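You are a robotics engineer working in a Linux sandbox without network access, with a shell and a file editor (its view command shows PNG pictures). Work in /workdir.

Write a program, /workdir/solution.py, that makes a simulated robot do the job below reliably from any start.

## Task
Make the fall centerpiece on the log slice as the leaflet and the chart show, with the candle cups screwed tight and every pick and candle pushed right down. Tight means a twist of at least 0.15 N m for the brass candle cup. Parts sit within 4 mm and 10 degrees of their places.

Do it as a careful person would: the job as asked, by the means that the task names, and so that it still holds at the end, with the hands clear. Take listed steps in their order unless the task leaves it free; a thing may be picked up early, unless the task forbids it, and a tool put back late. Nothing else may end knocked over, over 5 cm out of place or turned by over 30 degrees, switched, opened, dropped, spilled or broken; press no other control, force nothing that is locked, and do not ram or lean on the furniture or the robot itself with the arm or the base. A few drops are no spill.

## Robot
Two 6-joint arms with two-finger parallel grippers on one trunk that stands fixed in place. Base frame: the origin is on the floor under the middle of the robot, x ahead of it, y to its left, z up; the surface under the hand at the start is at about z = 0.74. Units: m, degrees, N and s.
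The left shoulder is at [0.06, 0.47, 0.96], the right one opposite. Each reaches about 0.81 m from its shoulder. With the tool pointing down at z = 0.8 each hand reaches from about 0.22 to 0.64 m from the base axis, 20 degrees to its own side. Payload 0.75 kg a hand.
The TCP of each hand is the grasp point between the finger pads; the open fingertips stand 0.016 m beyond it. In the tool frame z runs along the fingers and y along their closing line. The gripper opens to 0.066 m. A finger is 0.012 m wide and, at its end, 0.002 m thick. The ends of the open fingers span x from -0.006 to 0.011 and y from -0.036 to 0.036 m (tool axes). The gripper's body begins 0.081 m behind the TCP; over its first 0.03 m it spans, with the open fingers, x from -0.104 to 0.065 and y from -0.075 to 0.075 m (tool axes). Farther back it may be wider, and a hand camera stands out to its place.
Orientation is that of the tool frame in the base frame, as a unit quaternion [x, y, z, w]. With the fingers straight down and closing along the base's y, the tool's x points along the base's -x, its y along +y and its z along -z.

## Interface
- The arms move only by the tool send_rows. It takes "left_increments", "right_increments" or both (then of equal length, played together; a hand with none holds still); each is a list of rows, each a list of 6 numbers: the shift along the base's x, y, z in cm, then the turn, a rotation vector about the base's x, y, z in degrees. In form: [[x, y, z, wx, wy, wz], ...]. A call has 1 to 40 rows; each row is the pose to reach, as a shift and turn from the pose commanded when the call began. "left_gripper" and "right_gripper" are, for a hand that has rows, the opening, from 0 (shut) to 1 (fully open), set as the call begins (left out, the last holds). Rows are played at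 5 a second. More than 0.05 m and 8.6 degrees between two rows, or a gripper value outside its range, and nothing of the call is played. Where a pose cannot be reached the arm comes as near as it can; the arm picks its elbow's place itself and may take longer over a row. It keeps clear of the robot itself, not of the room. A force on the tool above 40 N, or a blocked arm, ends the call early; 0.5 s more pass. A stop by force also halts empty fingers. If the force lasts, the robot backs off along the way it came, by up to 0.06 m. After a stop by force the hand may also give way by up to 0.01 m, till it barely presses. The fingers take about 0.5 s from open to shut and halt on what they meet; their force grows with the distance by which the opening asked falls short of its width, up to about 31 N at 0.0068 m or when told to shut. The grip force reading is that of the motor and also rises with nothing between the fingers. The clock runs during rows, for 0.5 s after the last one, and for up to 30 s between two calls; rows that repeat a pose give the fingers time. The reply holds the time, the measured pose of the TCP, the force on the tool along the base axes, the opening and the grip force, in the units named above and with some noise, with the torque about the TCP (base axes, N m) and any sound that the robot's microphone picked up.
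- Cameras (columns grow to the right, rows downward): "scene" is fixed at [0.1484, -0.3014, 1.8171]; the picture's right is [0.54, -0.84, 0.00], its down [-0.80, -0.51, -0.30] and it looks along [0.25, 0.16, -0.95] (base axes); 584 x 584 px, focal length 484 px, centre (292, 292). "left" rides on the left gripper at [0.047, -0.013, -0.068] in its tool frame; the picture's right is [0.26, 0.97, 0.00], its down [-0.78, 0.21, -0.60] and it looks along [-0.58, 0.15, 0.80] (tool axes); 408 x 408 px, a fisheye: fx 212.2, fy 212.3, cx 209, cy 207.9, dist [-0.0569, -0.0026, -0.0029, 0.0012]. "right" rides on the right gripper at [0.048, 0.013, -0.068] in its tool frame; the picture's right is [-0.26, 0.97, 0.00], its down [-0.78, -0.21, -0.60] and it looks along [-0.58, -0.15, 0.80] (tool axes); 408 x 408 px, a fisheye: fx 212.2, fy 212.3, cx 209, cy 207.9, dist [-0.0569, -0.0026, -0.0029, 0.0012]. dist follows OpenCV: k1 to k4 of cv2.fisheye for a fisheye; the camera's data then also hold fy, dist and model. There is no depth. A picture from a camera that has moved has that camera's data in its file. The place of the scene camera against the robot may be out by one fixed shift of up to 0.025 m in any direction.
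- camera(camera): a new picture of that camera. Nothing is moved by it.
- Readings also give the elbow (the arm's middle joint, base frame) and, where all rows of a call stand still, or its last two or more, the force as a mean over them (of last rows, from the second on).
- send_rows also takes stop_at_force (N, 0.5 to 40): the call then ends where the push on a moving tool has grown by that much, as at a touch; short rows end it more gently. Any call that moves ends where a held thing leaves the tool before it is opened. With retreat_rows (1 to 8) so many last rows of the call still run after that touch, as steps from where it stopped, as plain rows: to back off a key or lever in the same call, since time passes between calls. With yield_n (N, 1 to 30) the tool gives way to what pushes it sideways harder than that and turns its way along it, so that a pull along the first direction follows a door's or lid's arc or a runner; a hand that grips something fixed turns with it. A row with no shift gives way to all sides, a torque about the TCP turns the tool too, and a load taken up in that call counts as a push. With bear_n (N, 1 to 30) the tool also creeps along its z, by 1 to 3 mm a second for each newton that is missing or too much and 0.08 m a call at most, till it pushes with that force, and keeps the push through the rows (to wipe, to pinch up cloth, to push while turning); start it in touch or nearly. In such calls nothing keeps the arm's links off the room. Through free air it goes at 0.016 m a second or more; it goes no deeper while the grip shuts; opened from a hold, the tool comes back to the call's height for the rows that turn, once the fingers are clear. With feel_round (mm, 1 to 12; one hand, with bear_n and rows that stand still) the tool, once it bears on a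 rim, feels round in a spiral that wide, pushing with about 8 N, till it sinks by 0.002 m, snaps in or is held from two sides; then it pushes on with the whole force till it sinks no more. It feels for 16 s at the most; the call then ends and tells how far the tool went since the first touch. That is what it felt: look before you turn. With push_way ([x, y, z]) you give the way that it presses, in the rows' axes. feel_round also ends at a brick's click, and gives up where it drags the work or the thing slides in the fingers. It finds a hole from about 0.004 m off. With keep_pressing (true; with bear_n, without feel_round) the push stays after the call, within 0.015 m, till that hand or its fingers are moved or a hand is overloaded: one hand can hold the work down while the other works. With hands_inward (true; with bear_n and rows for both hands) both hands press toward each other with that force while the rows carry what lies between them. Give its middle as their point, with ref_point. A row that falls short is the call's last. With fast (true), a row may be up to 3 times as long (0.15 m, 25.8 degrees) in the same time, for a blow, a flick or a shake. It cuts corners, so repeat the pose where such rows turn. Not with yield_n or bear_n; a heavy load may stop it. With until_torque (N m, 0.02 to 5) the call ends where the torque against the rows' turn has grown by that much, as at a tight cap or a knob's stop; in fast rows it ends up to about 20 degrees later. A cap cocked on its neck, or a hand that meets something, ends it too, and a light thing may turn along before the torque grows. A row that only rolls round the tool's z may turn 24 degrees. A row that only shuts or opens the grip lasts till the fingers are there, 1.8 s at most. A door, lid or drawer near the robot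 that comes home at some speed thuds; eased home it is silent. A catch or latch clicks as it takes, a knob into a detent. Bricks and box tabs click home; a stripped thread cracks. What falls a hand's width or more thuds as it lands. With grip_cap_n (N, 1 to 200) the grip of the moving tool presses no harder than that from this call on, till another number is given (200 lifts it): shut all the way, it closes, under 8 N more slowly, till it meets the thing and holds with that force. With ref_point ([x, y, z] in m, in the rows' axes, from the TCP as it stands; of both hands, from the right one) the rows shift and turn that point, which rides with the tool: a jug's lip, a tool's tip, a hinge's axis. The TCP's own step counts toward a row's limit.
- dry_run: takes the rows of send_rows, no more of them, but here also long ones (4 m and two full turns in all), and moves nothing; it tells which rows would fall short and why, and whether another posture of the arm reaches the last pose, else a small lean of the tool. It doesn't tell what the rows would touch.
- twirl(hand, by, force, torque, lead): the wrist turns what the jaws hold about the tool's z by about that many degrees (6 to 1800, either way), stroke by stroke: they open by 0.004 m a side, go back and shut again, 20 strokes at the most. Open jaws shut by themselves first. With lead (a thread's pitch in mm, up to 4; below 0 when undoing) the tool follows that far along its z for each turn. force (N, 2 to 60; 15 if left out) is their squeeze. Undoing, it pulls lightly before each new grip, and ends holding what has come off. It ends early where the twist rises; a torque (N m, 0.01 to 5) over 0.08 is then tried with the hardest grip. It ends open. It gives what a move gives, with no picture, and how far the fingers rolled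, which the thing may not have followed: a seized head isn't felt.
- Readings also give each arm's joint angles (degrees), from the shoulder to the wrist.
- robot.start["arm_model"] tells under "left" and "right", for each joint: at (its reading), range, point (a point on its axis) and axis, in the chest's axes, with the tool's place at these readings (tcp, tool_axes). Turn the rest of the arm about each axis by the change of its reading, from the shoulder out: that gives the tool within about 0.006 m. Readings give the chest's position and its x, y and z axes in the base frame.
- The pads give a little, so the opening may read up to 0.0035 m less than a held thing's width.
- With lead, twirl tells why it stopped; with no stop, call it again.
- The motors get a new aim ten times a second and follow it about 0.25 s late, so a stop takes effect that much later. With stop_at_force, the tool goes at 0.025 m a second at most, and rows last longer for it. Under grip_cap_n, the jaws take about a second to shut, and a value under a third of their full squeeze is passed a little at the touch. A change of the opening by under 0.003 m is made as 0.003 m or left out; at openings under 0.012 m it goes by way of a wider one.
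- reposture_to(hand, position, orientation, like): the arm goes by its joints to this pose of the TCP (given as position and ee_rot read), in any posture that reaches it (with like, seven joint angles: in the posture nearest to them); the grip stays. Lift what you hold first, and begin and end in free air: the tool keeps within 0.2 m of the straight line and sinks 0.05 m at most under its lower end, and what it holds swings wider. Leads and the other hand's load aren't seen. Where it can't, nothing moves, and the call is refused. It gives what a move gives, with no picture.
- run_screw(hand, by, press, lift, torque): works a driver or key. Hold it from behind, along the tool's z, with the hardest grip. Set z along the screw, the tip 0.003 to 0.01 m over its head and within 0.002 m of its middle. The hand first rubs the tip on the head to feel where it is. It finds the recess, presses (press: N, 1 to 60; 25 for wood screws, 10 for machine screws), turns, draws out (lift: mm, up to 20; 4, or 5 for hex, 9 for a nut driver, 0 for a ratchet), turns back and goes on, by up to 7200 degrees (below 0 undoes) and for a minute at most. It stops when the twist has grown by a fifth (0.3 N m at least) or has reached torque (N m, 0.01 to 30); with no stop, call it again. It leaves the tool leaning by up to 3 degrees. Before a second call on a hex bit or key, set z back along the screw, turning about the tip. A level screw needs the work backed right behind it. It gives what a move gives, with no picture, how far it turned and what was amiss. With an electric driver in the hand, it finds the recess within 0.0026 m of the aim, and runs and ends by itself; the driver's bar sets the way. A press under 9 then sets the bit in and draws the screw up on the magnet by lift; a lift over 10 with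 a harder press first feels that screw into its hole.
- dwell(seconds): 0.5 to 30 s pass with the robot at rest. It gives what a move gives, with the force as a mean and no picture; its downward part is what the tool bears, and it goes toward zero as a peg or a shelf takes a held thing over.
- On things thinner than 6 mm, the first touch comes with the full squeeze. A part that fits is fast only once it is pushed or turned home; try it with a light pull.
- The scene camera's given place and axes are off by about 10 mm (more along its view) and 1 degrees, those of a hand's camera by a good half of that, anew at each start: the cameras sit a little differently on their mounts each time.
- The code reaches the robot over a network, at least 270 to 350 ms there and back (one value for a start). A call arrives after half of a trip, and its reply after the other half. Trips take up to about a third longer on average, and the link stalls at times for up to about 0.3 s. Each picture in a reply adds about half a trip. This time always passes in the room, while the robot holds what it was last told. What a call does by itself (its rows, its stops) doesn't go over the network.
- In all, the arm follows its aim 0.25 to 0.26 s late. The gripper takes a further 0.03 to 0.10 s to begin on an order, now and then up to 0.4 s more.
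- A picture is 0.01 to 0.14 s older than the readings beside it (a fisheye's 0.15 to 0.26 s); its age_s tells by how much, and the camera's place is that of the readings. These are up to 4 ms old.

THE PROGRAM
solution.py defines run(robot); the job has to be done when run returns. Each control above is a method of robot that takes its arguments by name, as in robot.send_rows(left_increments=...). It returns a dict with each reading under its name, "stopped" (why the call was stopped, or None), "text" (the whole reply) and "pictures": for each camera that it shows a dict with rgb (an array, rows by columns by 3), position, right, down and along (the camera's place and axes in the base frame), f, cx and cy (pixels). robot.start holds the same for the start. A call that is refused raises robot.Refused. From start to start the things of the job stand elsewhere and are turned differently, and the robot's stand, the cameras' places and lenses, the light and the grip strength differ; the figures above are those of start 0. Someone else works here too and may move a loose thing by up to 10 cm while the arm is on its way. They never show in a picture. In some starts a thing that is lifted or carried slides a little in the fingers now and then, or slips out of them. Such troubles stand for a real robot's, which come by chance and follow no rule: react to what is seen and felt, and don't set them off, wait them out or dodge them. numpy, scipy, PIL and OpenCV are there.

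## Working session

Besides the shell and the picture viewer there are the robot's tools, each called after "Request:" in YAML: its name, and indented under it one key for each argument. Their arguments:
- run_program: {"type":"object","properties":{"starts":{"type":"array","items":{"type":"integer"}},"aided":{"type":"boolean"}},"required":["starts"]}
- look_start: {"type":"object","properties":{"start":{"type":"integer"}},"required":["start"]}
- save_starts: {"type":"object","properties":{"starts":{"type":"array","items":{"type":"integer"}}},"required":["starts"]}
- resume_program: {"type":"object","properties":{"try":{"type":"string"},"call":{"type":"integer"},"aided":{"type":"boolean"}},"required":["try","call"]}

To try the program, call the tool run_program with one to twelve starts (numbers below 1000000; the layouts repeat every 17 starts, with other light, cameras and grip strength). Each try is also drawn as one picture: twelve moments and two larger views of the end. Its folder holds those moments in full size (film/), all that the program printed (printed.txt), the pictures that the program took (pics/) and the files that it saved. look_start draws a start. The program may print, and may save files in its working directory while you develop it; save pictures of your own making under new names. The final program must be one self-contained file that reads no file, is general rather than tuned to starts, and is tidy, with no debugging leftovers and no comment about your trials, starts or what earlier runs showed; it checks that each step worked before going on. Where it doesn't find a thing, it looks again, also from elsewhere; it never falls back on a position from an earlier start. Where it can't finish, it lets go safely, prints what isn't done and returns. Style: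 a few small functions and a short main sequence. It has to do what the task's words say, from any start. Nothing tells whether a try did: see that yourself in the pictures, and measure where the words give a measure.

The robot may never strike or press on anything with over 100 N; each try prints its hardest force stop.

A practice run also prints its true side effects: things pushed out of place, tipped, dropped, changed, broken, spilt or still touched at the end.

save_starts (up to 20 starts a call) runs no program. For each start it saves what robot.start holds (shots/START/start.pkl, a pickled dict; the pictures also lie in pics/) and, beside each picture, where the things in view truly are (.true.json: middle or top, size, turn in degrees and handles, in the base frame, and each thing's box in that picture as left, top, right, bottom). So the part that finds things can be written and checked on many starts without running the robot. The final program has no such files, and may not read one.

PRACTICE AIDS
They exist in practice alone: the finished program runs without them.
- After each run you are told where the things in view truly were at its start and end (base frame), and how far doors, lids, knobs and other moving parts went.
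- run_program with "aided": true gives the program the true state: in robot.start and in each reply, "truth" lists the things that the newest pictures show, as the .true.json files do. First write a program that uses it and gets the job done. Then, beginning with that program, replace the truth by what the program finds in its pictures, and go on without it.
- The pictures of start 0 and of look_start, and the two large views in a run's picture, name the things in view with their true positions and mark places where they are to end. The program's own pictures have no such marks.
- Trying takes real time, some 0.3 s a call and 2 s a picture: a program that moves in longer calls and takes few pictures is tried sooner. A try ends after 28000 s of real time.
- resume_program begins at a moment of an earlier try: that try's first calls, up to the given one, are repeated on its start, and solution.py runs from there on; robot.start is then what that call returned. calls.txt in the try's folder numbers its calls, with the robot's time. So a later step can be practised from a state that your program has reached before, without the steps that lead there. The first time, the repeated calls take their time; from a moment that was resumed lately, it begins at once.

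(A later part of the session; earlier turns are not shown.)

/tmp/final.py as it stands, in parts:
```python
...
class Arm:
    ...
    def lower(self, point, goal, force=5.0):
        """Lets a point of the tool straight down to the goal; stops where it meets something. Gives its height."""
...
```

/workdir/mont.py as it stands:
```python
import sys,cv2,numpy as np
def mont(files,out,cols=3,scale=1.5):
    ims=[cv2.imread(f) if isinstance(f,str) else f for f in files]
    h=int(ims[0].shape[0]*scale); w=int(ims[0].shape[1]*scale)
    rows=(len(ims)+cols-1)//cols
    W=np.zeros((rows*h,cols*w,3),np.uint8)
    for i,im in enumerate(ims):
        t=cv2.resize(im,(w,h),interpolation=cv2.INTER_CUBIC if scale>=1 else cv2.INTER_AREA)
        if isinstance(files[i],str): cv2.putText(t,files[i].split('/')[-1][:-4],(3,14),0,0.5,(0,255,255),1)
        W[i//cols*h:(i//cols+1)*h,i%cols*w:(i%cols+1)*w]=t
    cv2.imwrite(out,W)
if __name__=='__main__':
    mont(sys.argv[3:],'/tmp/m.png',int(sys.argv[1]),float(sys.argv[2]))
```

```bash
cd /workdir; cat dev/kit.py; cat build.py; cat cnotes.py | head -50; ls dev
```

```text
"""development glue: loads the source parts, records every call"""
import glob,pickle,time,numpy as np
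np.set_printoptions(precision=4,suppress=True,linewidth=170)
NOTE=[None]
def note(*a):
    if NOTE[0] is None: print(*a)
    else: print(*a,file=NOTE[0],flush=True)
for _f in sorted(glob.glob('/workdir/src/*.py')): exec(compile(open(_f).read(),_f,'exec'))
class Tap:
    def __init__(s,robot):
        s._r=robot; s.start=robot.start; s.Refused=robot.Refused; s.n=0; s.log=[]; s.truth=robot.start.get('truth'); NOTE[0]=open('notes.txt','w')
    def __getattr__(s,name):
        def f(**k):
            r=getattr(s._r,name)(**k); s.n+=name!='dry_run' or 1
            if r.get('stopped'): note('   [%d stopped: %s]'%(s.n,r['stopped']))
            s.log.append((name,k,{a:b for a,b in r.items() if a!='pictures'}))
            if r.get('truth'): s.truth=r['truth']
            return r
        return f
    def save(s): pickle.dump((s.start,s.log),open('log.pkl','wb'))
def make_arms(robot):
    L,R=Arm(robot,'left'),Arm(robot,'right'); L.other,R.other=R,L; return L,R
def extra(r):
    return ' | '.join(l for l in r['text'].split('\n') if not l.startswith(('left_','right_','chest','time_s','left joints','right joints')))
def resume(robot,path):
    robot=Tap(robot); L,R=make_arms(robot); s=pickle.load(open(path,'rb')); L.model,R.model=s[:2]
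    return robot,L,R,s[2]
def snap(arm,name):
    v=arm.look(); cv2.imwrite(name+'.png',v.rgb[...,::-1]); return v
def st(arm,tag='',pt=(0,0,0)):
    note(tag,'p',(apply(arm.tool,pt)*1e3).round(1),'tilt %.1f'%angle(arm.tool[:3,2],-UP),'F',arm.force,'Tq',arm.reply[arm.hand+'_ft_torque'],'w',arm.width,arm.reply[arm.hand+'_grip_force'],extra(arm.reply))
def save_views(views,path):
    pickle.dump([dict(hand=v.arm.hand,white=v.arm.white,hands=v.hands,q=v.q,rgb=v.rgb,focal=v.focal,centre=v.centre,dist=v.dist,tool=v.tool,T=v.T,told=v.told) for v in views],open(path,'wb'))
def load_views(path):
    import types
    out=[]; arms={}
    for d in pickle.load(open(path,'rb')):
        v=View.__new__(View); v.__dict__.update(d); out.append(v)
        v.arm=arms.setdefault(d['hand'],types.SimpleNamespace(hand=d['hand'],white=d.get('white')))
        if 'hands' not in d: v.hands=[(v.tool,0.066)]
    for a in arms.values():
        if a.white is None: a.white=table_grey([v for v in out if v.arm is a])
    return out
def ortho(v,x0,x1,y0,y1,z,res=0.001):
    xs=np.arange(x1,x0,-res); ys=np.arange(y1,y0,-res)
    P=np.zeros((len(xs),len(ys),3)); P[...,0]=xs[:,None]; P[...,1]=ys[None]; P[...,2]=z
    px=v.project(P).astype(np.float32)
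    return cv2.remap(v.rgb,px[...,0],px[...,1],cv2.INTER_CUBIC)[...,::-1].copy()
def crop(v,p,half=0.04,n=300,up=UP):
    d=unit(p-v.T[:3,3]); a=np.cross(d,up)
    if norm(a)<0.2: a=np.cross(d,[1,0,0])
    a=unit(a); b=np.cross(d,a); s=np.linspace(-half,half,n)
    P=p+s[None,:,None]*a+s[:,None,None]*b
    px=v.project(P).astype(np.float32)
    return cv2.remap(v.rgb,px[...,0],px[...,1],cv2.INTER_CUBIC)[...,::-1].copy()
def sheet(ims,cols,path='/tmp/m.png'):
    ims=list(ims)+[np.zeros_like(ims[0])]*(-len(ims)%cols)
    cv2.imwrite(path,np.vstack([np.hstack(ims[i:i+cols]) for i in range(0,len(ims),cols)]))
KK=np.array([73,285,244,40,70,8.])
def cmdq(arm,q,n=3,**o):
    A,B=forward(arm.hand,arm.aim),forward(arm.hand,q); row=np.r_[100*(B[:3,3]-A[:3,3]),np.degrees(turn_vector(B[:3,:3]@A[:3,:3].T))]
    r=arm.rows([row/2]+[row]*n,**o); arm.aim=q; return r
def tru(robot,name,near):
    c=[t for t in robot.truth if name in t['name']]
    if not c: return None
    t=min(c,key=lambda t:norm(np.array(t['centre'])-near))
    return t if norm(np.array(t['centre'])-near)<0.05 else None
def trus(robot,name,near):
    t=tru(robot,name,near); return None if t is None else (t['centre'],t['tilt'],t['foot_top_z'])
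SURVEYS=sorted(glob.glob('/workdir/runs/024_start*'))+['/workdir/runs/023_start%d'%i for i in (0,1,2,7)]
def run_truth(run):
    import os
    if os.path.exists(run+'/truth.pkl'): return pickle.load(open(run+'/truth.pkl','rb'))
    start,lg=pickle.load(open(run+'/log.pkl','rb')); out=[]
    for r in [start]+[c[2] for c in lg]:
        for t in r.get('truth') or []:
            if not any(u['name']==t['name'] and norm(np.subtract(u['centre'],t['centre']))<0.01 for u in out): out.append(t)
    pickle.dump(out,open(run+'/truth.pkl','wb')); return out
KEPT=[]
def keep(patches,kind,hold):
    KEPT.append(1); pickle.dump(([p.__dict__ for p in patches],kind.name,hold),open('patch%02d.pkl'%len(KEPT),'wb'))
def load_patches(path):
    ps,n,hold=pickle.load(open(path,'rb')); out=[]
    for d in ps: p=Patch.__new__(Patch); p.__dict__.update(d); out.append(p)
    return out,{k.name:k for k in KINDS}[n],hold
def patch_image(p,shapes=(),n=200):
    t=p.tones.reshape(p.count,p.count,4); c=np.dstack([1-t[...,0]-t[...,1],t[...,1],t[...,0]])*3*t[...,2:3]*130
    c=c*(0.6+0.4*p.clear.reshape(p.count,p.count,1)); im=cv2.resize(c.clip(0,255).astype(np.uint8),(n,n),interpolation=cv2.INTER_CUBIC)
    for P in shapes:
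        uv=((p.flat(P)+p.half)/p.step+0.5)*n/p.count-0.5; cv2.polylines(im,[(cv2.convexHull(np.float32(uv))*16).astype(np.int32)],True,(255,0,255),1,cv2.LINE_AA,4)
    return im
def resume_scene(robot,run):
    robot,L,R,log=resume(robot,run+'/state.pkl'); vs=load_views(run+'/views.pkl')
    for a in (L,R): a.white=[v for v in vs if v.arm.hand==a.hand][0].arm.white
    return robot,L,R,old_scene(run)
def old_scene(run):
    K={k.name:k for k in KINDS}; ps,r=pickle.load(open(run+'/parts.pkl','rb'))
    sc=Scene(pickle.load(open(run+'/state.pkl','rb'))[2]); sc.update([Part(K[n],T,l) for n,T,l in ps],r); return sc
RELIEF=[None]
def snapshot(scene,arms):
    n=arms[0].robot.n+OFFSET[0]
    seat=lambda s: None if s is None else scene.seats.index(s) if s in scene.seats else (s.mouth,s.depth)
    pickle.dump(dict(arms=[(a.model,a.white,a.aim) for a in arms],log=scene.log,bad=scene.bad_grasps,room=(scene.corner,scene.step,scene.room.astype(np.float16),scene.back),
        parts=[(p.kind.name,p.T,p.likeness,seat(p.seat)) for p in scene.parts]),open('snap%04d.pkl'%n,'wb'))
    note('SNAP',n,'t=%.0f cpu=%.0f'%(arms[0].reply['time_s'],time.process_time()))
OFFSET=[0]
def restore(robot,path):
    d=pickle.load(open(path,'rb')); OFFSET[0]=int(path[-8:-4]); L,R=make_arms(robot); K={k.name:k for k in KINDS}
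    for a,(m,w,aim) in zip((R,L),d['arms']): a.model,a.white,a.aim=m,w,aim
    sc=Scene(d['log']); sc.bad_grasps=d['bad']; sc.corner,sc.step,room,sc.back=d['room']; sc.room=room.astype(np.float32)
    for n,T,l,s in d['parts']:
        p=Part(K[n],T,l); p.seat=None if s is None else sc.seats[s] if isinstance(s,int) else Seat(K[n],*s); sc.parts.append(p)
    return sc,(R,L)
def saved(scene,arms,views):
    save_views(views,'views%04d.pkl'%(arms[0].robot.n+OFFSET[0]))
    note('survey',' '.join('%s%s:%d(%d,%d,%d)t%d'%(p.kind.name[:3],'*'*bool(p.seat),100*p.likeness,*(1000*p.centre),p.tilt) for p in scene.parts)); snapshot(scene,arms)
def done(scene,arms,part):
    r=arms[0].robot
    note('  DONE',part.kind.name,(1000*part.centre).round(),trus(r,part.kind.name.split()[-1],part.centre) if r.truth else ''); snapshot(scene,arms)
"""python3 build.py debug|final -> solution.py"""
import sys,glob,re,ast
src='\n\n'.join(open(f).read().rstrip('\n')+'\n' for f in sorted(glob.glob('/workdir/src/*.py')))
if sys.argv[1]=='debug':
    kit=open('/workdir/dev/kit.py').read()
    want={'note','Tap','extra','st','save_views','tru','trus','keep','snapshot','saved','done'}
    body='\n'.join(ast.get_source_segment(kit,n) for n in ast.parse(kit).body if getattr(n,'name',None) in want)
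    src+='\n\nimport pickle,time,traceback\nnp.set_printoptions(precision=4,suppress=True,linewidth=170)\nNOTE=[None];KEPT=[];OFFSET=[0]\n'+body+'''
_run=run
def run(robot):
    robot=Tap(robot)
    try: _run(robot)
    except Exception: note(traceback.format_exc()); print('EXC',traceback.format_exc()[-200:])
    finally: robot.save()
'''
else:
    src=''.join(l for l in src.splitlines(True) if not re.match(r'\s*(if .*: )?(note|st|keep|saved|done)\(',l))
open(sys.argv[2] if len(sys.argv)>2 else '/workdir/solution.py','w').write(src); ast.parse(src); print(len(src.splitlines()),'lines')
"""one line per move"""
import sys,re
for run in sys.argv[1].split(','):
  L=open('runs/%s/notes.txt'%run).read().split('\n'); out=''; a=int(sys.argv[2]) if len(sys.argv)>2 else 0; b=int(sys.argv[3]) if len(sys.argv)>3 else 10**6
  print('==',run)
  num=lambda s:[float(x) for x in re.findall(r'-?\d+\.?\d*',s)]
  for i,l in enumerate(L):
    if not a<=i<b: continue
    if l.startswith('plan'):
        if out: print(out)
        w=l[5:l.index('[')].replace('candle cup','cup').replace('right','R').replace('left','L').strip(); out='%d %s c%d'%(i,w,min(num(l[l.index('['):].replace('inf','999'))))
    elif l.startswith('  there'):
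        n=num(l); out+=' t%d/%d'%(100*n[0],round((n[1]**2+n[2]**2)**.5)) if n[0]<0.7 or (n[1]**2+n[2]**2)**.5>2.5 else ''
    elif l.startswith('  gripped'): out+=' w%.0f'%(1000*float(l.split(' w ')[1].split()[0]))
    elif l.startswith('  hold'): n=num(l); out+=' H%d(%d,%d,%d|%d)'%(100*n[0],*[round(x) for x in n[1:4]],__import__('math').degrees(__import__('math').acos(max(-1,min(1,n[9])))))
    elif l.startswith('  poke'): n=num(l); out+=' .' if n[2]>-1.5 and n[2]<5 else ' p(%.1f,%.1f,%.0f)'%tuple(n[:3])
    elif l.startswith('  pushed'): n=num(l); out+=' P%.0f'%n[2]
    elif l.startswith("  regrip"): out+=" REGRIP"
    elif l.startswith("  cost"): n=num(l.replace("inf","99")); out+=" k%d/%d"%(n[0],n[1]) if n[0]>8 else ""
    elif l.startswith("  taker missed"): out+=" MISSED"
    elif l.startswith('  tug'): out+=' tug%.1f'%num(l)[0]
    elif l.startswith('  screw'): n=num(l); out+=' S%s%d/%d'%(l.split()[1][0],n[0],n[1])
    elif l.startswith('  stroke'): last=num(l)[0]
    elif l.startswith('  creep'): n=num(l[:l.index(']')]); out+=' creep%d:%.2f'%(last,sum(n[2:])/len(n[2:]))
    elif l.startswith('  cup '): n=num(l); out+=' cup%d(%.1f,%.1f)'%(100*n[0],n[1],n[2])
    elif l.startswith('  met'): out+=' MET'
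    elif l.startswith('OUT OF'): out+=' OOR'
    elif 'stopped:' in l and 'torque' not in l: out+=' STOP'+l.split()[0][1:]
    elif l.startswith('TROUBLE'): out+=' !!%d %s'%(i,l[8:].replace('the ','')[-28:])
    elif l.startswith('  DONE'): out+=' ok'
    elif l.startswith('SNAP'): out+=' #'+l.split()[1]
    elif l.startswith('  CHECK'): out+='\n'+l
  print(out)
__pycache__
base.py
ed.py
geo.py
hd.py
kit.py
pnp.py
truth.py
```

```bash
cd /workdir; sed -n 75,100p runs/033_start112/notes.txt | cut -c1-260; ls runs/033_start112/film; ls runs/033_start112/pics | tail -5; sed -n 5,44p runs/033_start112/notes.txt | cut -c1-200
```

```text
SNAP 419 t=959 cpu=22
plan candle cup left  [10.1  4.2]
  there: likeness 0.92 change [0.3 0.5 0.4]
  at part p [337.4 168.2 763.5] tilt 20.9 F [-1.3  2.3  1.7] Tq [-0.03, -0.02, -0.04] w 0.047 0.0 
  gripped p [337.7 168.1 763.5] tilt 21.0 F [-0.4  1.8 -0.4] Tq [0.0, 0.0, -0.01] w 0.0274 22.0 
  lifted p [337.  170.2 802.2] tilt 21.3 F [-0.3 -0.4 -3.5] Tq [-0.04, -0.03, 0.01] w 0.0274 22.4 
  pre [ 0.8 -1.3  0.2] [ 0.357 -0.003  0.934]
   slack -0.2 mm
  hold: likeness 0.96 centre [-1.  -0.  -1.6] tip [ 8.7  0.5 19.3] axis [0.421 0.022 0.907]
  cost 2.5 least 2.1
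  holes [ 1  2  3  8  9 10 11] [-2.4 -1.4 -9.9]
  poke [4.8 4.  1.2] p [465.6 -41.1 802.4] tilt 24.9 F [-0.4  1.7  5.4] Tq [0.02, 0.07, -0.03] w 0.0274 21.9 
  poke [ 0.4 -0.5 -3.1] p [461.3 -45.3 798. ] tilt 25.3 F [-5.   6.3  6.5] Tq [0.08, 0.08, 0.02] w 0.0274 22.0 
  pushed [ 0.4 -0.5 -3.1] p [461.3 -45.3 798. ] tilt 25.3 F [-5.   6.3  6.5] Tq [0.08, 0.08, 0.02] w 0.0274 22.0 
  there: likeness 0.78 change [ 1.2 -1.   1.8]
  screw right 45 0.00011459665254114654
  there: likeness 0.92 change [-0.3 -0.4  0.1]
  grip p [458.8 -46.6 793.8] tilt 0.5 F [-0.3 -1.1  0.4] Tq [0.05, -0.06, 0.0] w 0.0274 21.6 
  stroke to 264 twist 0.07 p [460.1 -45.5 799. ] tilt 0.1 F [ 0.1  0.2 -1.3] Tq [-0.06, 0.01, 0.07] w 0.0274 21.9 
  grip p [460.8 -45.8 797.5] tilt 0.2 F [ 3.8  4.4 -1.3] Tq [-0.02, 0.04, -0.04] w 0.0 17.0 
TROUBLE the candle cup is not in the fingers
  log 11 [-0.1758 -1.1162]
survey can*:83(524,-81,795)t0 can*:82(460,-45,798)t0 can*:79(460,-117,795)t0 pum:98(481,213,789)t0 pum:98(545,-377,787)t0 hyd:97(551,213,798)t0 hyd:97(544,-305,796)t0 pum:96(564,317,780)t0 can:96(625,283,830)t0 red:96(600,-539,756)t79 pum:96(457,-480,778)t0 ca
SNAP 577 t=1277 cpu=33
  screw right 45 0.00011459665254114654
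  there: likeness 0.00 change [ 0.5  0.4 -0.2]
00_0s.png
01_67s.png
02_122s.png
03_203s.png
04_336s.png
05_468s.png
06_732s.png
07_955s.png
08_1182s.png
09_1458s.png
10_1710s.png
11_2009s.png
995_left.png
997_left.json
997_left.png
999_left.json
999_left.png
SNAP 161 t=341 cpu=19
plan candle cup right  [4.7 inf]
  there: likeness 0.93 change [-0.6  0.7  0.2]
  at part p [ 399.7 -272.4  763.3] tilt 7.2 F [-0.5 -0.1  1.3] Tq [-0.04, 0.0, -0.01] w 0.047 0.0 
  gripped p [ 400.1 -272.4  763.2] tilt 7.2 F [-1.1  0.   0.7] Tq [0.03, -0.04, 0.0] w 0.0274 22.1 
  lifted p [ 398.7 -273.8  798.9] tilt 6.6 F [-0.8 -0.8 -3.1] Tq [0.01, -0.02, 0.0] w 0.0274 22.0 
  pre [ 0.3 -0.9  0.3] [ 0.125 -0.001  0.992]
   slack 0.9 mm
  hold: likeness 0.98 centre [ 1.4  0.2 -1.3] tip [ 3.8  0.1 21.6] axis [ 0.108 -0.008  0.994]
  cost 1.0 least 0.7
  holes [4 5 8 9] [0.2 0.6 0.1]
  poke [-0.2  5.1  0.8] p [527.1 -73.5 802.7] tilt 7.0 F [2.8 3.7 7.2] Tq [-0.11, 0.06, -0.02] w 0.0274 22.1 
  poke [ 0.7  0.7 -3.9] p [528.  -77.6 797.9] tilt 6.4 F [-1.3 -1.2  7.8] Tq [-0.13, 0.07, -0.01] w 0.0274 22.2 
  pushed [ 0.7  0.7 -3.9] p [528.  -77.6 797.9] tilt 6.4 F [-1.3 -1.2  7.8] Tq [-0.13, 0.07, -0.01] w 0.0274 22.2 
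  there: likeness 0.95 change [-0.1  0.  -0. ]
  screw right 23 14.000000000459622
  there: likeness 0.88 change [0.4 0.8 0.4]
  grip p [525.9 -76.4 802. ] tilt 13.8 F [-3.6 -1.9 -0.8] Tq [0.03, -0.02, -0.05] w 0.0278 22.2 
  stroke to 132 twist 0.02 p [528.4 -79.7 798.8] tilt 14.4 F [-5.4 -6.6 -0.5] Tq [0.22, -0.05, 0.08] w 0.0278 21.9 
  grip p [526.6 -77.2 799.5] tilt 14.3 F [-2.1 -0.4 -0.1] Tq [0.07, 0.04, -0.03] w 0.027 22.6 
  stroke to 264 twist 0.01 p [527.7 -79.  799. ] tilt 14.6 F [-5.9 -6.  -0.1] Tq [0.26, -0.08, 0.08] w 0.027 21.6 
  grip p [527.  -78.1 798. ] tilt 14.3 F [-2.3 -1.2  3.1] Tq [-0.02, -0.06, -0.08] w 0.0278 21.9 
  stroke to 396 twist 0.06 p [527.  -78.7 797.7] tilt 14.7 F [-4.4 -4.7 -0.4] Tq [0.16, -0.01, 0.1] w 0.0278 21.8 
  grip p [526.6 -77.6 796.1] tilt 14.4 F [2.3 2.4 0.8] Tq [0.02, -0.06, -0.06] w 0.027 22.3 
  stroke to 528 twist 0.01 p [527.6 -78.9 796.2] tilt 14.6 F [-5.2 -6.2  0.2] Tq [0.21, -0.12, 0.07] w 0.027 22.7 
  grip p [527.3 -77.4 802.7] tilt 14.2 F [-1.  -0.9  3.6] Tq [0.03, 0.02, -0.04] w 0.0274 21.8 
  stroke to 660 twist 0.01 p [529.1 -78.9 801.9] tilt 14.7 F [-7.9 -7.7  4.1] Tq [0.25, 0.02, 0.07] w 0.027 22.4 
  grip p [526.6 -79.1 792.3] tilt 13.9 F [ 3.1  2.4 -0.1] Tq [-0.04, 0.07, -0.02] w 0.0274 21.8 
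  stroke to 792 twist 0.02 p [526.5 -79.2 792.2] tilt 14.3 F [-0.7 -0.4  0.3] Tq [0.02, 0.08, 0.02] w 0.0274 22.3 
  grip p [526.6 -76.9 800.9] tilt 14.4 F [-3.1 -2.5  2.1] Tq [-0.03, 0.21, 0.02] w 0.027 22.1 
  stroke to 924 twist 0.03 p [529.  -79.7 800.4] tilt 15.1 F [-6.9 -7.9  3.4] Tq [0.3, 0.0, 0.1] w 0.027 22.1 
  grip p [526.9 -78.5 794.8] tilt 14.2 F [-2.  -0.2 -1. ] Tq [0.09, -0.09, -0.07] w 0.0274 22.0 
  stroke to 1056 twist 0.00 p [527.5 -79.4 794.3] tilt 14.6 F [-3.6 -3.8  0. ] Tq [0.15, -0.09, 0.05] w 0.0278 22.0 
  grip p [527.1 -77.7 794.4] tilt 14.2 F [3.1 2.6 0.5] Tq [-0.03, 0.21, -0.06] w 0.0274 21.5 
   [281 stopped: stopped in row 5 (right hand): the torque grew by the amount asked; the commanded pose is now the measured one]
  stroke to 1080 twist -0.06 p [526.7 -78.5 794.2] tilt 13.9 F [-2.5 -2.3 -0.2] Tq [0.03, 0.01, -0.06] w 0.0274 22.2 stopped in row 5 (right hand): the torque grew by the amount asked; the commanded p
  grip p [526.7 -78.9 790.3] tilt 14.0 F [ 4.1  2.8 -0.3] Tq [-0.03, 0.0, -0.12] w 0.027 22.3 
  creep [0.1  0.17 0.15 0.23 0.26 0.18 0.21] p [526.7 -79.2 789.7] tilt 13.9 F [8.8 5.5 1. ] Tq [-0.08, 0.22, 0.27] w 0.0263 22.1 
  DONE candle cup [526. -78. 795.] 
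SNAP 294 t=671 cpu=20
```

View /workdir/runs/033_start112/film/08_1182s.png

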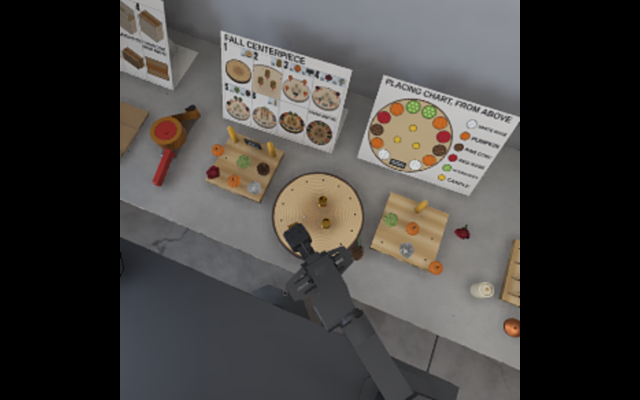

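```bash
cd /workdir; grep -n "" runs/033_start112/calls.txt | sed -n 478,505p | cut -c1-200; ls runs/033_start112/pics | awk -F_ '$1>440 && $1<520' | grep png | tr '\n' ' '
```

```text
478:478 1087.3 s send_rows
479:479 1088.7 s send_rows
480:480 1090.1 s send_rows
481:481 1091.5 s send_rows
482:482 1093.0 s send_rows
483:483 1094.4 s send_rows
484:484 1095.8 s send_rows
485:485 1097.2 s send_rows
486:486 1099.0 s send_rows
487:487 1101.4 s send_rows
488:488 1101.7 s camera
489:489 1104.8 s send_rows
490:490 1111.8 s send_rows
491:491 1120.7 s send_rows
492:492 1122.7 s send_rows
493:493 1124.5 s send_rows
494:494 1124.8 s camera
495:495 1126.5 s send_rows
496:496 1128.9 s send_rows
497:497 1130.3 s send_rows
498:498 1131.7 s send_rows
499:499 1133.1 s send_rows
500:500 1134.5 s send_rows
501:501 1136.2 s send_rows
502:502 1145.0 s send_rows
503:503 1147.0 s send_rows
504:504 1148.5 s send_rows
505:505 1157.5 s send_rows
474_left.png 488_right.png 490_right.png 492_right.png 494_right.png 496_right.png 498_right.png 502_left.png 
```

```bash
cd /workdir; ls runs/033_start112/pics | grep png | sort -n | awk -F_ '$1>=440 && $1<=560' | tr '\n' ' '; python3 - <<'E'
import pickle
s,lg=pickle.load(open('/workdir/runs/033_start112/log.pkl','rb'))
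for i in range(498,510):
    n,k,r=lg[i-1]
    print(i,n,{a:(len(b) if isinstance(b,list) else b) for a,b in k.items()},r['right_gripper_width'],r['right_position'],r['stopped'],[l for l in r['text'].split('\n') if 'sound' in l.lower() or 'heard' in l.lower()])
E
```

```text
474_left.png 488_right.png 490_right.png 492_right.png 494_right.png 496_right.png 498_right.png 502_left.png 539_left.png 546_right.png 498 send_rows {'right_increments': 3} 0.047 [0.4574, -0.0343, 0.7988] None []
499 send_rows {'right_increments': 3} 0.047 [0.4573, -0.0344, 0.7985] None []
500 send_rows {'right_increments': 3} 0.047 [0.4564, -0.0352, 0.7931] None []
501 send_rows {'right_increments': 3, 'grip_cap_n': 200, 'right_gripper': 0.0} 0.0274 [0.456, -0.0357, 0.7935] None []
502 send_rows {'right_increments': 40, 'until_torque': 0.12} 0.0274 [0.4576, -0.0346, 0.7995] None []
503 send_rows {'right_increments': 5, 'until_torque': 0.12} 0.0274 [0.4573, -0.0346, 0.7987] None []
504 send_rows {'right_increments': 3, 'grip_cap_n': 200, 'right_gripper': 0.6363636363636364} 0.0425 [0.4575, -0.0343, 0.8012] None []
505 send_rows {'right_increments': 40} 0.0425 [0.4572, -0.0348, 0.7924] None []
506 send_rows {'right_increments': 6} 0.0425 [0.4571, -0.0347, 0.7948] None []
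507 send_rows {'right_increments': 3} 0.0425 [0.457, -0.0352, 0.7947] None []
508 send_rows {'right_increments': 3, 'grip_cap_n': 200, 'right_gripper': 0.0} 0.0 [0.458, -0.0348, 0.7972] None []
509 send_rows {'right_increments': 3, 'grip_cap_n': 200, 'right_gripper': 0.12121212121212122} 0.0081 [0.4573, -0.0358, 0.7973] None []
```

```bash
cd /workdir; ls runs/033_start112/pics | grep png | sort -n | awk -F_ '$1>=530 && $1<=600' | tr '\n' ' '; P=runs/033_start112/pics; python3 mont.py 3 1.2 $P/502_left.png $P/539_left.png $P/546_right.png $(ls $P | grep png | sort -n | awk -F_ '$1>=560 && $1<=600' | head -3 | sed "s#^#$P/#")
```

```text
539_left.png 546_right.png 567_right.png 569_right.png 571_right.png 573_right.png 575_right.png 577_right.png 579_right.png 581_right.png 583_right.png 585_right.png 587_right.png 589_right.png 591_right.png 593_right.png 595_right.png 597_right.png 600_left.png 
```

View /tmp/m.png

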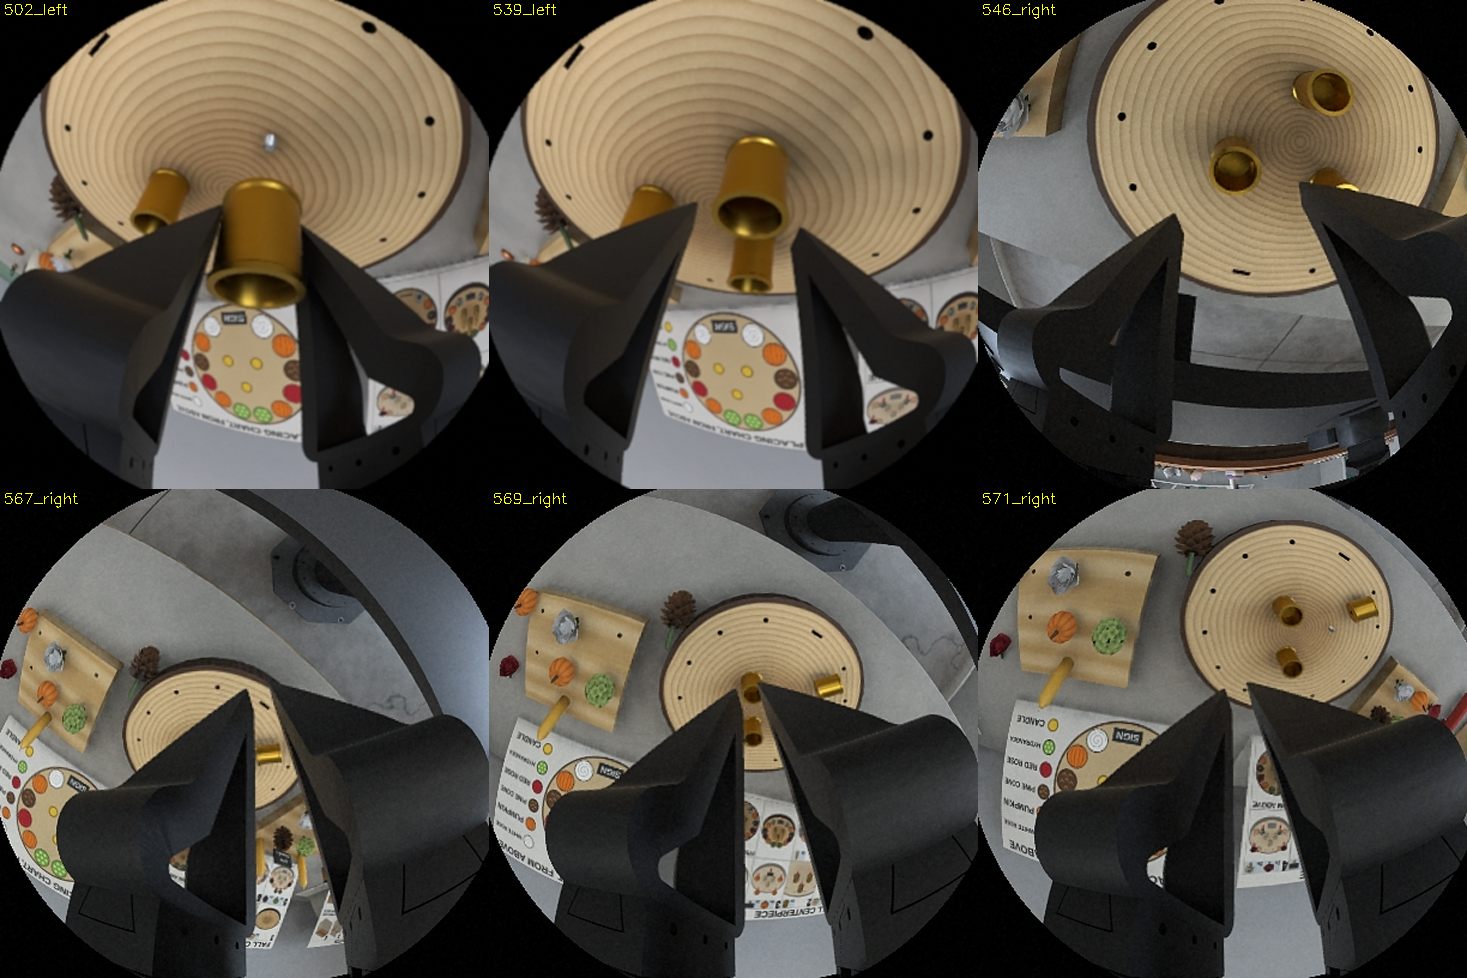

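```bash
cd /workdir; for r in runs/033_*; do echo $r $(grep calibration $r/notes.txt -A3 | tr '\n' ' ' | sed 's/.*\] \[\(0\.[0-9]* *-\?0\.[0-9]*\) *0.772 *\] \(-\?[0-9]*\).*/\1 \2/' | cut -c1-40); grep -E "^  (creep|screw)" $r/notes.txt | sed 's/ Tq.* w / w /; s/tilt//' | cut -c1-130; done
```

```text
runs/033_start103 calibration [0.13 0.17 0.2 0.2 0.18 0.
  screw right 23 21.00000000029856
  creep [0.25 0.17 0.18 0.23 0.25 0.26 0.3 ] p [527.8 -73.9 791.3]  21.0 F [ 9.1  7.3 -4.5] w 0.0275 22.6 
  screw right 45 0.00011459665254114654
  creep [0.16 0.11 0.2  0.18 0.23 0.29 0.26] p [ 464.5 -112.4  796.1]  0.2 F [ 1.9 -0.7  8.7] w 0.0268 23.0 
  screw right 45 0.00011459665254114654
  creep [0.06 0.14 0.06 0.09 0.1  0.16 0.2 ] p [462.3 -42.  794.6]  0.3 F [-3.3 -5.7 -2.7] w 0.0257 23.2 
  creep [0.15 0.33 0.29 0.05 0.03 0.09 0.09] p [461.6 -42.2 789.8]  0.5 F [-0.1  2.4 -4.5] w 0.024 22.7 
  creep [-0.    0.07  0.08  0.26  0.29  0.06  0.14] p [462.8 -41.8 793.7]  0.3 F [-3.2 -5.7 -4.3] w 0.0222 23.2 
runs/033_start104 calibration [0.13 0.16 0.13 0.14 0.16 0.
runs/033_start105 calibration [0.1 0.17 0.13 0.12 0.17 0.
  screw right 19 0.00011459665254114654
  creep [ 0.11 -0.15 -0.    0.13  0.19  0.2   0.22] p [421.4 -53.3 792.9]  0.6 F [-0.3 -2.9 -1. ] w 0.0268 25.8 
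  creep [0.14 0.09 0.12 0.05 0.06 0.15 0.22] p [422.9 -53.3 794.4]  0.4 F [-3.8 -6.8 -8.1] w 0.0269 26.2 
  creep [0.16 0.16 0.14 0.04 0.09 0.19 0.24] p [422.4 -53.1 794.7]  0.4 F [-2.  -4.   0.5] w 0.0269 26.3 
  screw right 45 7.000000000933344
  creep [0.2  0.13 0.08 0.08 0.07 0.09 0.19] p [355.8 -90.4 795.7]  7.0 F [-2.6 -4.1  0.5] w 0.027 26.5 
  screw right 18 0.00011459665254114654
  creep [0.33 0.35 0.32 0.31 0.32 0.32 0.24] p [334.3 -82.8 797.6]  0.4 F [-4.3 -2.4  0.1] w 0.0272 26.1 
  screw left 37 0.00011459665254114654
  creep [0.19 0.24 0.2  0.31 0.28 0.21 0.27] p [342.7  -8.5 793.4]  0.6 F [-0.2 -0.3 -6.1] w 0.0274 25.9 
runs/033_start106 calibration [0.14 0.12 0.17 0.14 0.18 0.
  screw right 21 0.00011459665254114654
  creep [0.24 0.28 0.25 0.26 0.27 0.2  0.18] p [ 501.5 -137.6  794.9]  0.0 F [-2.9 -6.6 -0.4] w 0.0273 29.0 
  screw right 21 0.00011459665254114654
  creep [0.15 0.22 0.2  0.19 0.24 0.27 0.23] p [ 435.2 -173.5  793.3]  0.6 F [-4.5 -2.9 -5.1] w 0.0266 29.6 
  screw right 20 0.00011459665254114654
  creep [0.21 0.2  0.21 0.22 0.24 0.27 0.32] p [ 438.  -101.4  794.9]  0.2 F [ 0.2 -2.4  4.9] w 0.0271 30.5 
runs/033_start107 calibration [0.1 0.39 0.21 0.21 0.16 0.
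  screw right 45 0.00011459665254114654
  creep [0.21 0.28 0.28 0.25 0.31 0.29 0.22] p [412.  -22.6 793.3]  0.2 F [ 3.8 -0.8 -0.1] w 0.0266 33.3 
  screw right 18 0.00011459665254114654
  creep [0.24 0.23 0.2  0.24 0.27 0.31 0.28] p [342.8 -52.5 795.6]  0.2 F [6.5 4.6 2.1] w 0.0275 33.2 
  screw left 37 0.00011459665254114654
  creep [0.21 0.23 0.26 0.26 0.29 0.29 0.25] p [351.6  19.1 796.1]  0.2 F [-2.1  3.1  7.1] w 0.0266 32.7 
runs/033_start108 calibration [0.1 0.17 0.18 0.14 0.11 0.
  screw right 19 0.00011459665254114654
  creep [0.21 0.24 0.27 0.27 0.27 0.29 0.26] p [421.1 -21.  794.7]  0.2 F [-2.  -5.7 -8.7] w 0.0275 33.2 
  screw right 18 0.00011459665254114654
  creep [0.29 0.35 0.27 0.21 0.21 0.26 0.12] p [354.9 -52.8 793.2]  0.3 F [-2.4 -2.4 -3.2] w 0.027 32.6 
  screw left 37 0.00011459665254114654
  creep [0.24 0.29 0.24 0.2  0.12 0.12 0.07] p [361.   20.9 794.1]  0.2 F [-3.4  2.6 -3.2] w 0.027 31.3 
  creep [0.21 0.23 0.25 0.2  0.21 0.18 0.12] p [361.3  20.2 795. ]  0.0 F [-0.8  2.5 -2. ] w 0.027 31.5 
runs/033_start109 0.4289 0.0375 -1
  screw left 19 7.0000000009333965
  creep [0.24 0.32 0.3  0.31 0.33 0.27 0.29] p [471.   37.1 795.5]  6.9 F [ 4.3 -4.6  1.9] w 0.0268 32.9 
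  screw left 36 0.00011459665254114654
  creep [0.19 0.21 0.18 0.25 0.25 0.25 0.22] p [408.3   1.7 796.5]  0.3 F [0.4 1.  6.4] w 0.0274 32.6 
  screw left 35 0.00011459665254114654
  creep [0.2  0.18 0.16 0.16 0.13 0.14 0.04] p [407.8  75.9 794.3]  0.4 F [-2.6  4.3 -6.4] w 0.0271 31.5 
  creep [0.32 0.36 0.34 0.42 0.41 0.4  0.4 ] p [407.4  76.2 793.3]  0.6 F [-1.6  2.   0.8] w 0.027 33.2 
runs/033_start110 calibration [0.11 0.11 0.1 0.11 0.09 0.
  screw right 45 0.00011459665254114654
  creep [0.08 0.13 0.2  0.07 0.19 0.15 0.17] p [497.5 -96.2 793.9]  0.6 F [ 7.7  0.1 -3.5] w 0.026 21.0 
  creep [0.25 0.22 0.2  0.18 0.02 0.13 0.11] p [494.8 -93.2 792.3]  0.2 F [-2.7  0.  -5.5] w 0.0266 21.0 
  creep [ 0.02  0.    0.08  0.02  0.03  0.08 -0.03] p [497.6 -96.1 792.2]  0.3 F [-1.5 -4.3 -2.1] w 0.0241 20.7 
  creep [ 0.07 -0.04  0.02 -0.01  0.22  0.33  0.29] p [498.6 -93.8 796.3]  0.4 F [-0.8 -2.6 -0.6] w 0.0224 21.0 
  screw right 20 0.00011459665254114654
  creep [0.2  0.21 0.26 0.25 0.27 0.27 0.36] p [ 422.1 -129.8  794.2]  0.1 F [-1.   0.8  3.1] w 0.0269 20.8 
  screw right 19 0.00011459665254114654
  creep [0.1  0.08 0.15 0.03 0.09 0.18 0.25] p [427.3 -58.9 795.3]  0.1 F [-3.5 -6.7  3.3] w 0.0269 21.6 
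  creep [0.38 0.33 0.3  0.25 0.26 0.24 0.25] p [426.3 -58.8 795.2]  0.2 F [ 1.4 -1.8  0. ] w 0.0277 21.2 
runs/033_start112 calibration [0.1 0.22 0.19 0.15 0.16 0.
  screw right 23 14.000000000459622
  creep [0.1  0.17 0.15 0.23 0.26 0.18 0.21] p [526.7 -79.2 789.7]  13.9 F [8.8 5.5 1. ] w 0.0263 22.1 
  screw right 45 0.00011459665254114654
  creep [0.19 0.24 0.28 0.28 0.24 0.25 0.22] p [ 463.6 -117.2  794.6]  0.2 F [2.3 0.6 4.2] w 0.027 22.2 
  screw right 45 0.00011459665254114654
  screw right 45 0.00011459665254114654
  screw right 45 0.00011459665254114654
  screw right 45 0.00011459665254114654
  screw right 45 0.00011459665254114654
  screw right 45 0.00011459665254114654
  screw right 45 0.00011459665254114654
runs/033_start113 calibration [0.13 0.2 0.17 0.23 0.14 0.
  screw right 45 0.00011459665254114654
  creep [0.18 0.21 0.19 0.15 0.18 0.18 0.12] p [421.2 -78.8 793.1]  0.4 F [-1.2 -4.4 -2. ] w 0.0275 21.4 
  screw right 19 0.00011459665254114654
  creep [0.03 0.13 0.13 0.29 0.32 0.3  0.33] p [ 358.1 -116.1  795.1]  0.2 F [-0.4 -2.   0.8] w 0.027 21.2 
  screw right 18 0.00011459665254114654
  creep [0.14 0.16 0.23 0.21 0.22 0.25 0.3 ] p [357.9 -45.1 794.2]  0.2 F [ 0.3 -5.4 -2.1] w 0.0273 21.0 
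```

```bash
cd /workdir; f() { awk '/^  screw/{n++} n=='$2 runs/$1/notes.txt | awk '/DONE|TROUBLE/{exit} {print}' | grep -v "^   \[" | sed 's/ stopped in row \([0-9]*\).*/ STOP\1/; s/tilt //' | cut -c1-150; }; f 033_start103 3; f 033_start110 1; f 033_start105 1
```

```text
  screw right 45 0.00011459665254114654
  there: likeness 0.93 change [-1.  -1.6  0.4]
  grip p [462.3 -40.8 798.5] 0.1 F [-0.5 -1.   1.9] Tq [0.05, 0.08, 0.01] w 0.0271 23.1 
  stroke to 264 twist 0.09 p [463.3 -40.6 797.8] 0.5 F [1.5 1.6 2.1] Tq [-0.16, 0.1, 0.09] w 0.0268 23.0 
  grip p [461.9 -41.1 799.2] 0.3 F [1.  1.  3.3] Tq [-0.01, 0.07, 0.01] w 0.0272 22.6 
  stroke to 528 twist 0.11 p [464.  -41.3 798. ] 0.6 F [3.5 4.1 5.6] Tq [-0.17, 0.05, 0.11] w 0.027 22.9 
  grip p [461.3 -41.6 790.9] 0.4 F [6.9 5.9 0.6] Tq [-0.13, 0.01, 0.02] w 0.027 23.0 
  stroke to 792 twist 0.08 p [459.7 -45.8 790.6] 1.3 F [-3.8 -5.2 -6.2] Tq [0.17, -0.27, 0.08] w 0.027 22.7 
  grip p [462.6 -41.5 790.2] 0.2 F [3.9 5.1 0.3] Tq [-0.03, 0.04, -0.01] w 0.0253 22.4 
  stroke to 1056 twist 0.07 p [453.5 -36.  789.6] 0.6 F [3.7 7.6 0.2] Tq [-0.06, 0.16, 0.07] w 0.0244 22.4 
  grip p [461.8 -40.9 790.6] 0.1 F [4.3 4.6 0.4] Tq [-0.21, -0.07, 0.0] w 0.0268 22.9 
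  stroke to 1074 twist -0.23 p [460.1 -42.4 790.7] 0.8 F [-4.1 -3.6  0.2] Tq [0.13, -0.02, -0.23] w 0.0268 22.7 STOP4
  grip p [462.1 -40.5 793.4] 0.0 F [ 4.4  4.1 -0.4] Tq [0.08, -0.01, 0.09] w 0.0265 22.3 
  creep [0.06 0.14 0.06 0.09 0.1  0.16 0.2 ] p [462.3 -42.  794.6] 0.3 F [-3.3 -5.7 -2.7] Tq [0.16, 0.02, 0.2] w 0.0257 23.2 
  stroke to 1128 twist -0.02 p [478.1 -52.4 801.3] 1.2 F [-4.  -5.1  0.4] Tq [0.03, 0.01, -0.02] w 0.0 17.5 STOP10
  grip p [460.6 -41.1 788.1] 0.4 F [5.3 5.3 0.6] Tq [-0.06, 0.05, -0.03] w 0.0254 22.9 
  creep [0.15 0.33 0.29 0.05 0.03 0.09 0.09] p [461.6 -42.2 789.8] 0.5 F [-0.1  2.4 -4.5] Tq [0.09, 0.03, 0.09] w 0.024 22.7 
  stroke to 1188 twist -0.02 p [476.8 -51.8 799.3] 1.0 F [-3.9 -4.9  0.6] Tq [0.02, -0.03, -0.02] w 0.0 15.8 STOP10
  grip p [460.9 -40.6 793.4] 0.3 F [-2.3 -1.8 -0.9] Tq [-0.06, -0.15, -0.04] w 0.0239 22.9 
  creep [-0.    0.07  0.08  0.26  0.29  0.06  0.14] p [462.8 -41.8 793.7] 0.3 F [-3.2 -5.7 -4.3] Tq [0.27, -0.03, 0.14] w 0.0222 23.2 
  screw right 45 0.00011459665254114654
  there: likeness 0.92 change [-1.6 -0.3  0.5]
  grip p [493.6 -94.9 797.4] 0.9 F [-3.5 -2.7 -0.1] Tq [0.02, -0.01, -0.02] w 0.0274 21.2 
  stroke to 264 twist 0.08 p [498.3 -96.6 796.3] 0.3 F [-3.  -3.9  0.6] Tq [-0.01, 0.11, 0.08] w 0.0274 20.5 
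  grip p [494.5 -94.1 794.3] 0.5 F [ 6.6  5.8 -0.1] Tq [-0.17, 0.0, 0.03] w 0.0274 21.0 
  stroke to 528 twist 0.08 p [ 494.9 -100.6  793.8] 0.9 F [-0.7 -1.5  0.3] Tq [0.04, 0.06, 0.08] w 0.0274 21.3 
  grip p [497.8 -96.8 795.2] 0.4 F [ 6.   3.7 -0.2] Tq [-0.12, -0.02, -0.01] w 0.0266 20.8 
  stroke to 792 twist 0.11 p [492.3 -92.6 794.6] 0.6 F [ 4.7  3.5 -5.1] Tq [-0.05, 0.1, 0.11] w 0.0263 20.1 
  grip p [495.3 -96.1 793.3] 0.6 F [ 1.  -0.3  0.5] Tq [-0.07, -0.12, -0.07] w 0.0269 21.0 
  stroke to 1056 twist 0.07 p [494.6 -96.7 792.7] 0.6 F [ 1.3 -0.1  0.6] Tq [-0.01, 0.12, 0.07] w 0.0269 20.7 
  grip p [496.5 -95.4 793.4] 0.3 F [ 3.6  2.1 -0.5] Tq [0.07, 0.0, 0.03] w 0.0269 21.2 
  stroke to 1320 twist 0.23 p [492.6 -95.5 793.2] 0.5 F [ 0.8 -0.9 -0.1] Tq [0.01, 0.12, 0.23] w 0.0269 21.0 
  grip p [496.7 -95.1 793.3] 0.4 F [5.3 3.5 0.5] Tq [0.03, 0.04, -0.05] w 0.0269 20.9 
  creep [0.08 0.13 0.2  0.07 0.19 0.15 0.17] p [497.5 -96.2 793.9] 0.6 F [ 7.7  0.1 -3.5] Tq [-0.04, 0.03, 0.17] w 0.026 21.0 
  stroke to 1398 twist 0.00 p [ 508.  -110.   801.6] 0.8 F [4.  2.9 0.1] Tq [-0.03, 0.02, 0.0] w 0.0 15.8 STOP14
  grip p [492.  -93.2 791.9] 0.7 F [-5.5 -3.8  0.3] Tq [0.12, -0.06, -0.03] w 0.0272 21.1 
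  creep [0.25 0.22 0.2  0.18 0.02 0.13 0.11] p [494.8 -93.2 792.3] 0.2 F [-2.7  0.  -5.5] Tq [0.14, -0.01, 0.11] w 0.0266 21.0 
  stroke to 1464 twist -0.01 p [ 510.3 -111.8  797. ] 0.9 F [2.7 0.9 0.5] Tq [0.0, -0.01, -0.01] w 0.0 16.4 STOP12
  grip p [494.2 -94.9 791.6] 0.3 F [ 0.5  0.2 -0.7] Tq [0.02, -0.07, -0.13] w 0.0263 20.9 
  creep [ 0.02  0.    0.08  0.02  0.03  0.08 -0.03] p [497.6 -96.1 792.2] 0.3 F [-1.5 -4.3 -2.1] Tq [0.14, 0.04, -0.03] w 0.0241 20.7 
  stroke to 1518 twist 0.01 p [ 510.2 -105.1  797.9] 0.8 F [2.4 2.  0.5] Tq [-0.05, 0.02, 0.01] w 0.0 15.9 STOP10
  grip p [494.1 -93.  796.4] 0.4 F [-4.3 -1.5  0.3] Tq [-0.05, -0.06, -0.02] w 0.0249 20.7 
  creep [ 0.07 -0.04  0.02 -0.01  0.22  0.33  0.29] p [498.6 -93.8 796.3] 0.4 F [-0.8 -2.6 -0.6] Tq [0.12, -0.06, 0.29] w 0.0224 21.0 
  screw right 19 0.00011459665254114654
  there: likeness 0.92 change [ 0.9 -0.1  0.3]
  grip p [420.5 -51.4 796.5] 0.5 F [-2.3 -0.8  3.3] Tq [-0.07, 0.11, 0.05] w 0.027 26.3 
  stroke to 108 twist 0.04 p [421.9 -50.2 796.3] 0.1 F [-1.3 -0.7 -0.7] Tq [0.04, 0.01, 0.04] w 0.0273 26.6 
  grip p [421.9 -51.5 800.2] 0.5 F [1.  1.9 0.3] Tq [-0.21, -0.04, -0.06] w 0.0276 25.7 
  stroke to 216 twist 0.07 p [421.8 -51.5 799.9] 0.2 F [-3.2 -2.2  0.4] Tq [0.03, -0.1, 0.07] w 0.0274 26.5 
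  grip p [421.9 -51.7 799. ] 0.2 F [-0.4  0.   4. ] Tq [0.03, 0.01, 0.0] w 0.0268 25.8 
  stroke to 324 twist 0.06 p [421.8 -51.6 798.6] 0.3 F [ 0.  -0.3  7. ] Tq [-0.02, 0.12, 0.06] w 0.0268 26.0 
  grip p [420.6 -51.8 794.8] 0.5 F [ 0.3  2.5 -2.1] Tq [-0.01, -0.09, -0.02] w 0.0276 26.1 
  stroke to 432 twist 0.09 p [422.1 -51.7 794.7] 0.1 F [ 2.4  3.4 -3.9] Tq [0.04, 0.03, 0.09] w 0.0276 25.8 
  grip p [423.3 -52.2 800.7] 0.2 F [-1.5 -2.2  3.9] Tq [-0.04, 0.01, -0.03] w 0.0269 25.6 
  stroke to 540 twist 0.07 p [421.7 -53.2 800.4] 0.6 F [-7.1 -6.4  8.5] Tq [0.0, 0.0, 0.07] w 0.0269 26.1 
  grip p [420.6 -52.3 794.4] 0.6 F [ 0.5  1.2 -1.6] Tq [-0.05, 0.03, 0.01] w 0.0273 26.2 
  stroke to 648 twist 0.10 p [422.1 -52.2 794.2] 0.5 F [ 1.   0.3 -1.9] Tq [-0.1, 0.01, 0.1] w 0.0274 25.6 
  grip p [421.7 -53.4 796.2] 0.3 F [1.7 2.9 0.9] Tq [-0.2, 0.03, -0.05] w 0.0274 25.8 
  stroke to 756 twist 0.06 p [421.7 -53.2 796.1] 0.3 F [-2.7 -3.2  0.4] Tq [0.01, 0.17, 0.06] w 0.0273 26.5 
  grip p [423.1 -53.4 797.8] 0.3 F [0.2 0.7 6. ] Tq [-0.08, 0.0, 0.04] w 0.0273 25.9 
  stroke to 864 twist 0.07 p [421.8 -54.4 797.1] 0.8 F [-4.7 -6.7  5.4] Tq [0.04, 0.0, 0.07] w 0.0273 26.5 
  grip p [422.2 -52.9 794.2] 0.6 F [ 0.6  1.7 -0.4] Tq [-0.13, -0.07, -0.06] w 0.0276 26.1 
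  stroke to 972 twist 0.07 p [421.9 -53.1 793.9] 0.5 F [-0.5  0.5 -0.1] Tq [-0.03, 0.19, 0.07] w 0.0276 25.7 
  grip p [423.8 -52.3 797.8] 0.1 F [-2.5 -3.2  3. ] Tq [-0.06, 0.05, -0.01] w 0.0269 26.0 
  stroke to 1068 twist -0.21 p [422.1 -53.4 797.4] 0.5 F [-1.4  0.   0.1] Tq [0.02, -0.02, -0.21] w 0.0269 26.2 STOP17
  grip p [423.1 -52.1 792.8] 0.2 F [ 2.1  2.  -0.2] Tq [-0.08, -0.03, -0.06] w 0.0272 26.0 
  creep [ 0.11 -0.15 -0.    0.13  0.19  0.2   0.22] p [421.4 -53.3 792.9] 0.6 F [-0.3 -2.9 -1. ] Tq [-0.14, 0.03, 0.22] w 0.0268 25.8 
  stroke to 1080 twist -0.24 p [421.4 -53.4 793.1] 0.6 F [-0.8 -0.6 -0.3] Tq [0.16, -0.05, -0.24] w 0.0268 26.4 STOP3
  grip p [424.5 -53.1 793.4] 0.3 F [2.4 2.1 1.7] Tq [-0.21, 0.03, 0.01] w 0.0273 26.0 
  creep [0.14 0.09 0.12 0.05 0.06 0.15 0.22] p [422.9 -53.3 794.4] 0.4 F [-3.8 -6.8 -8.1] Tq [0.0, 0.01, 0.22] w 0.0269 26.2 
  stroke to 1086 twist -0.22 p [423.  -53.  794.5] 0.4 F [-0.5 -0.7 -0.4] Tq [0.18, -0.09, -0.22] w 0.0269 26.3 STOP3
  grip p [422.9 -52.9 793.7] 0.2 F [ 3.9  3.1 -0.2] Tq [-0.11, -0.01, 0.02] w 0.0274 26.1 
  creep [0.16 0.16 0.14 0.04 0.09 0.19 0.24] p [422.4 -53.1 794.7] 0.4 F [-2.  -4.   0.5] Tq [-0.07, 0.13, 0.24] w 0.0269 26.3 
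```

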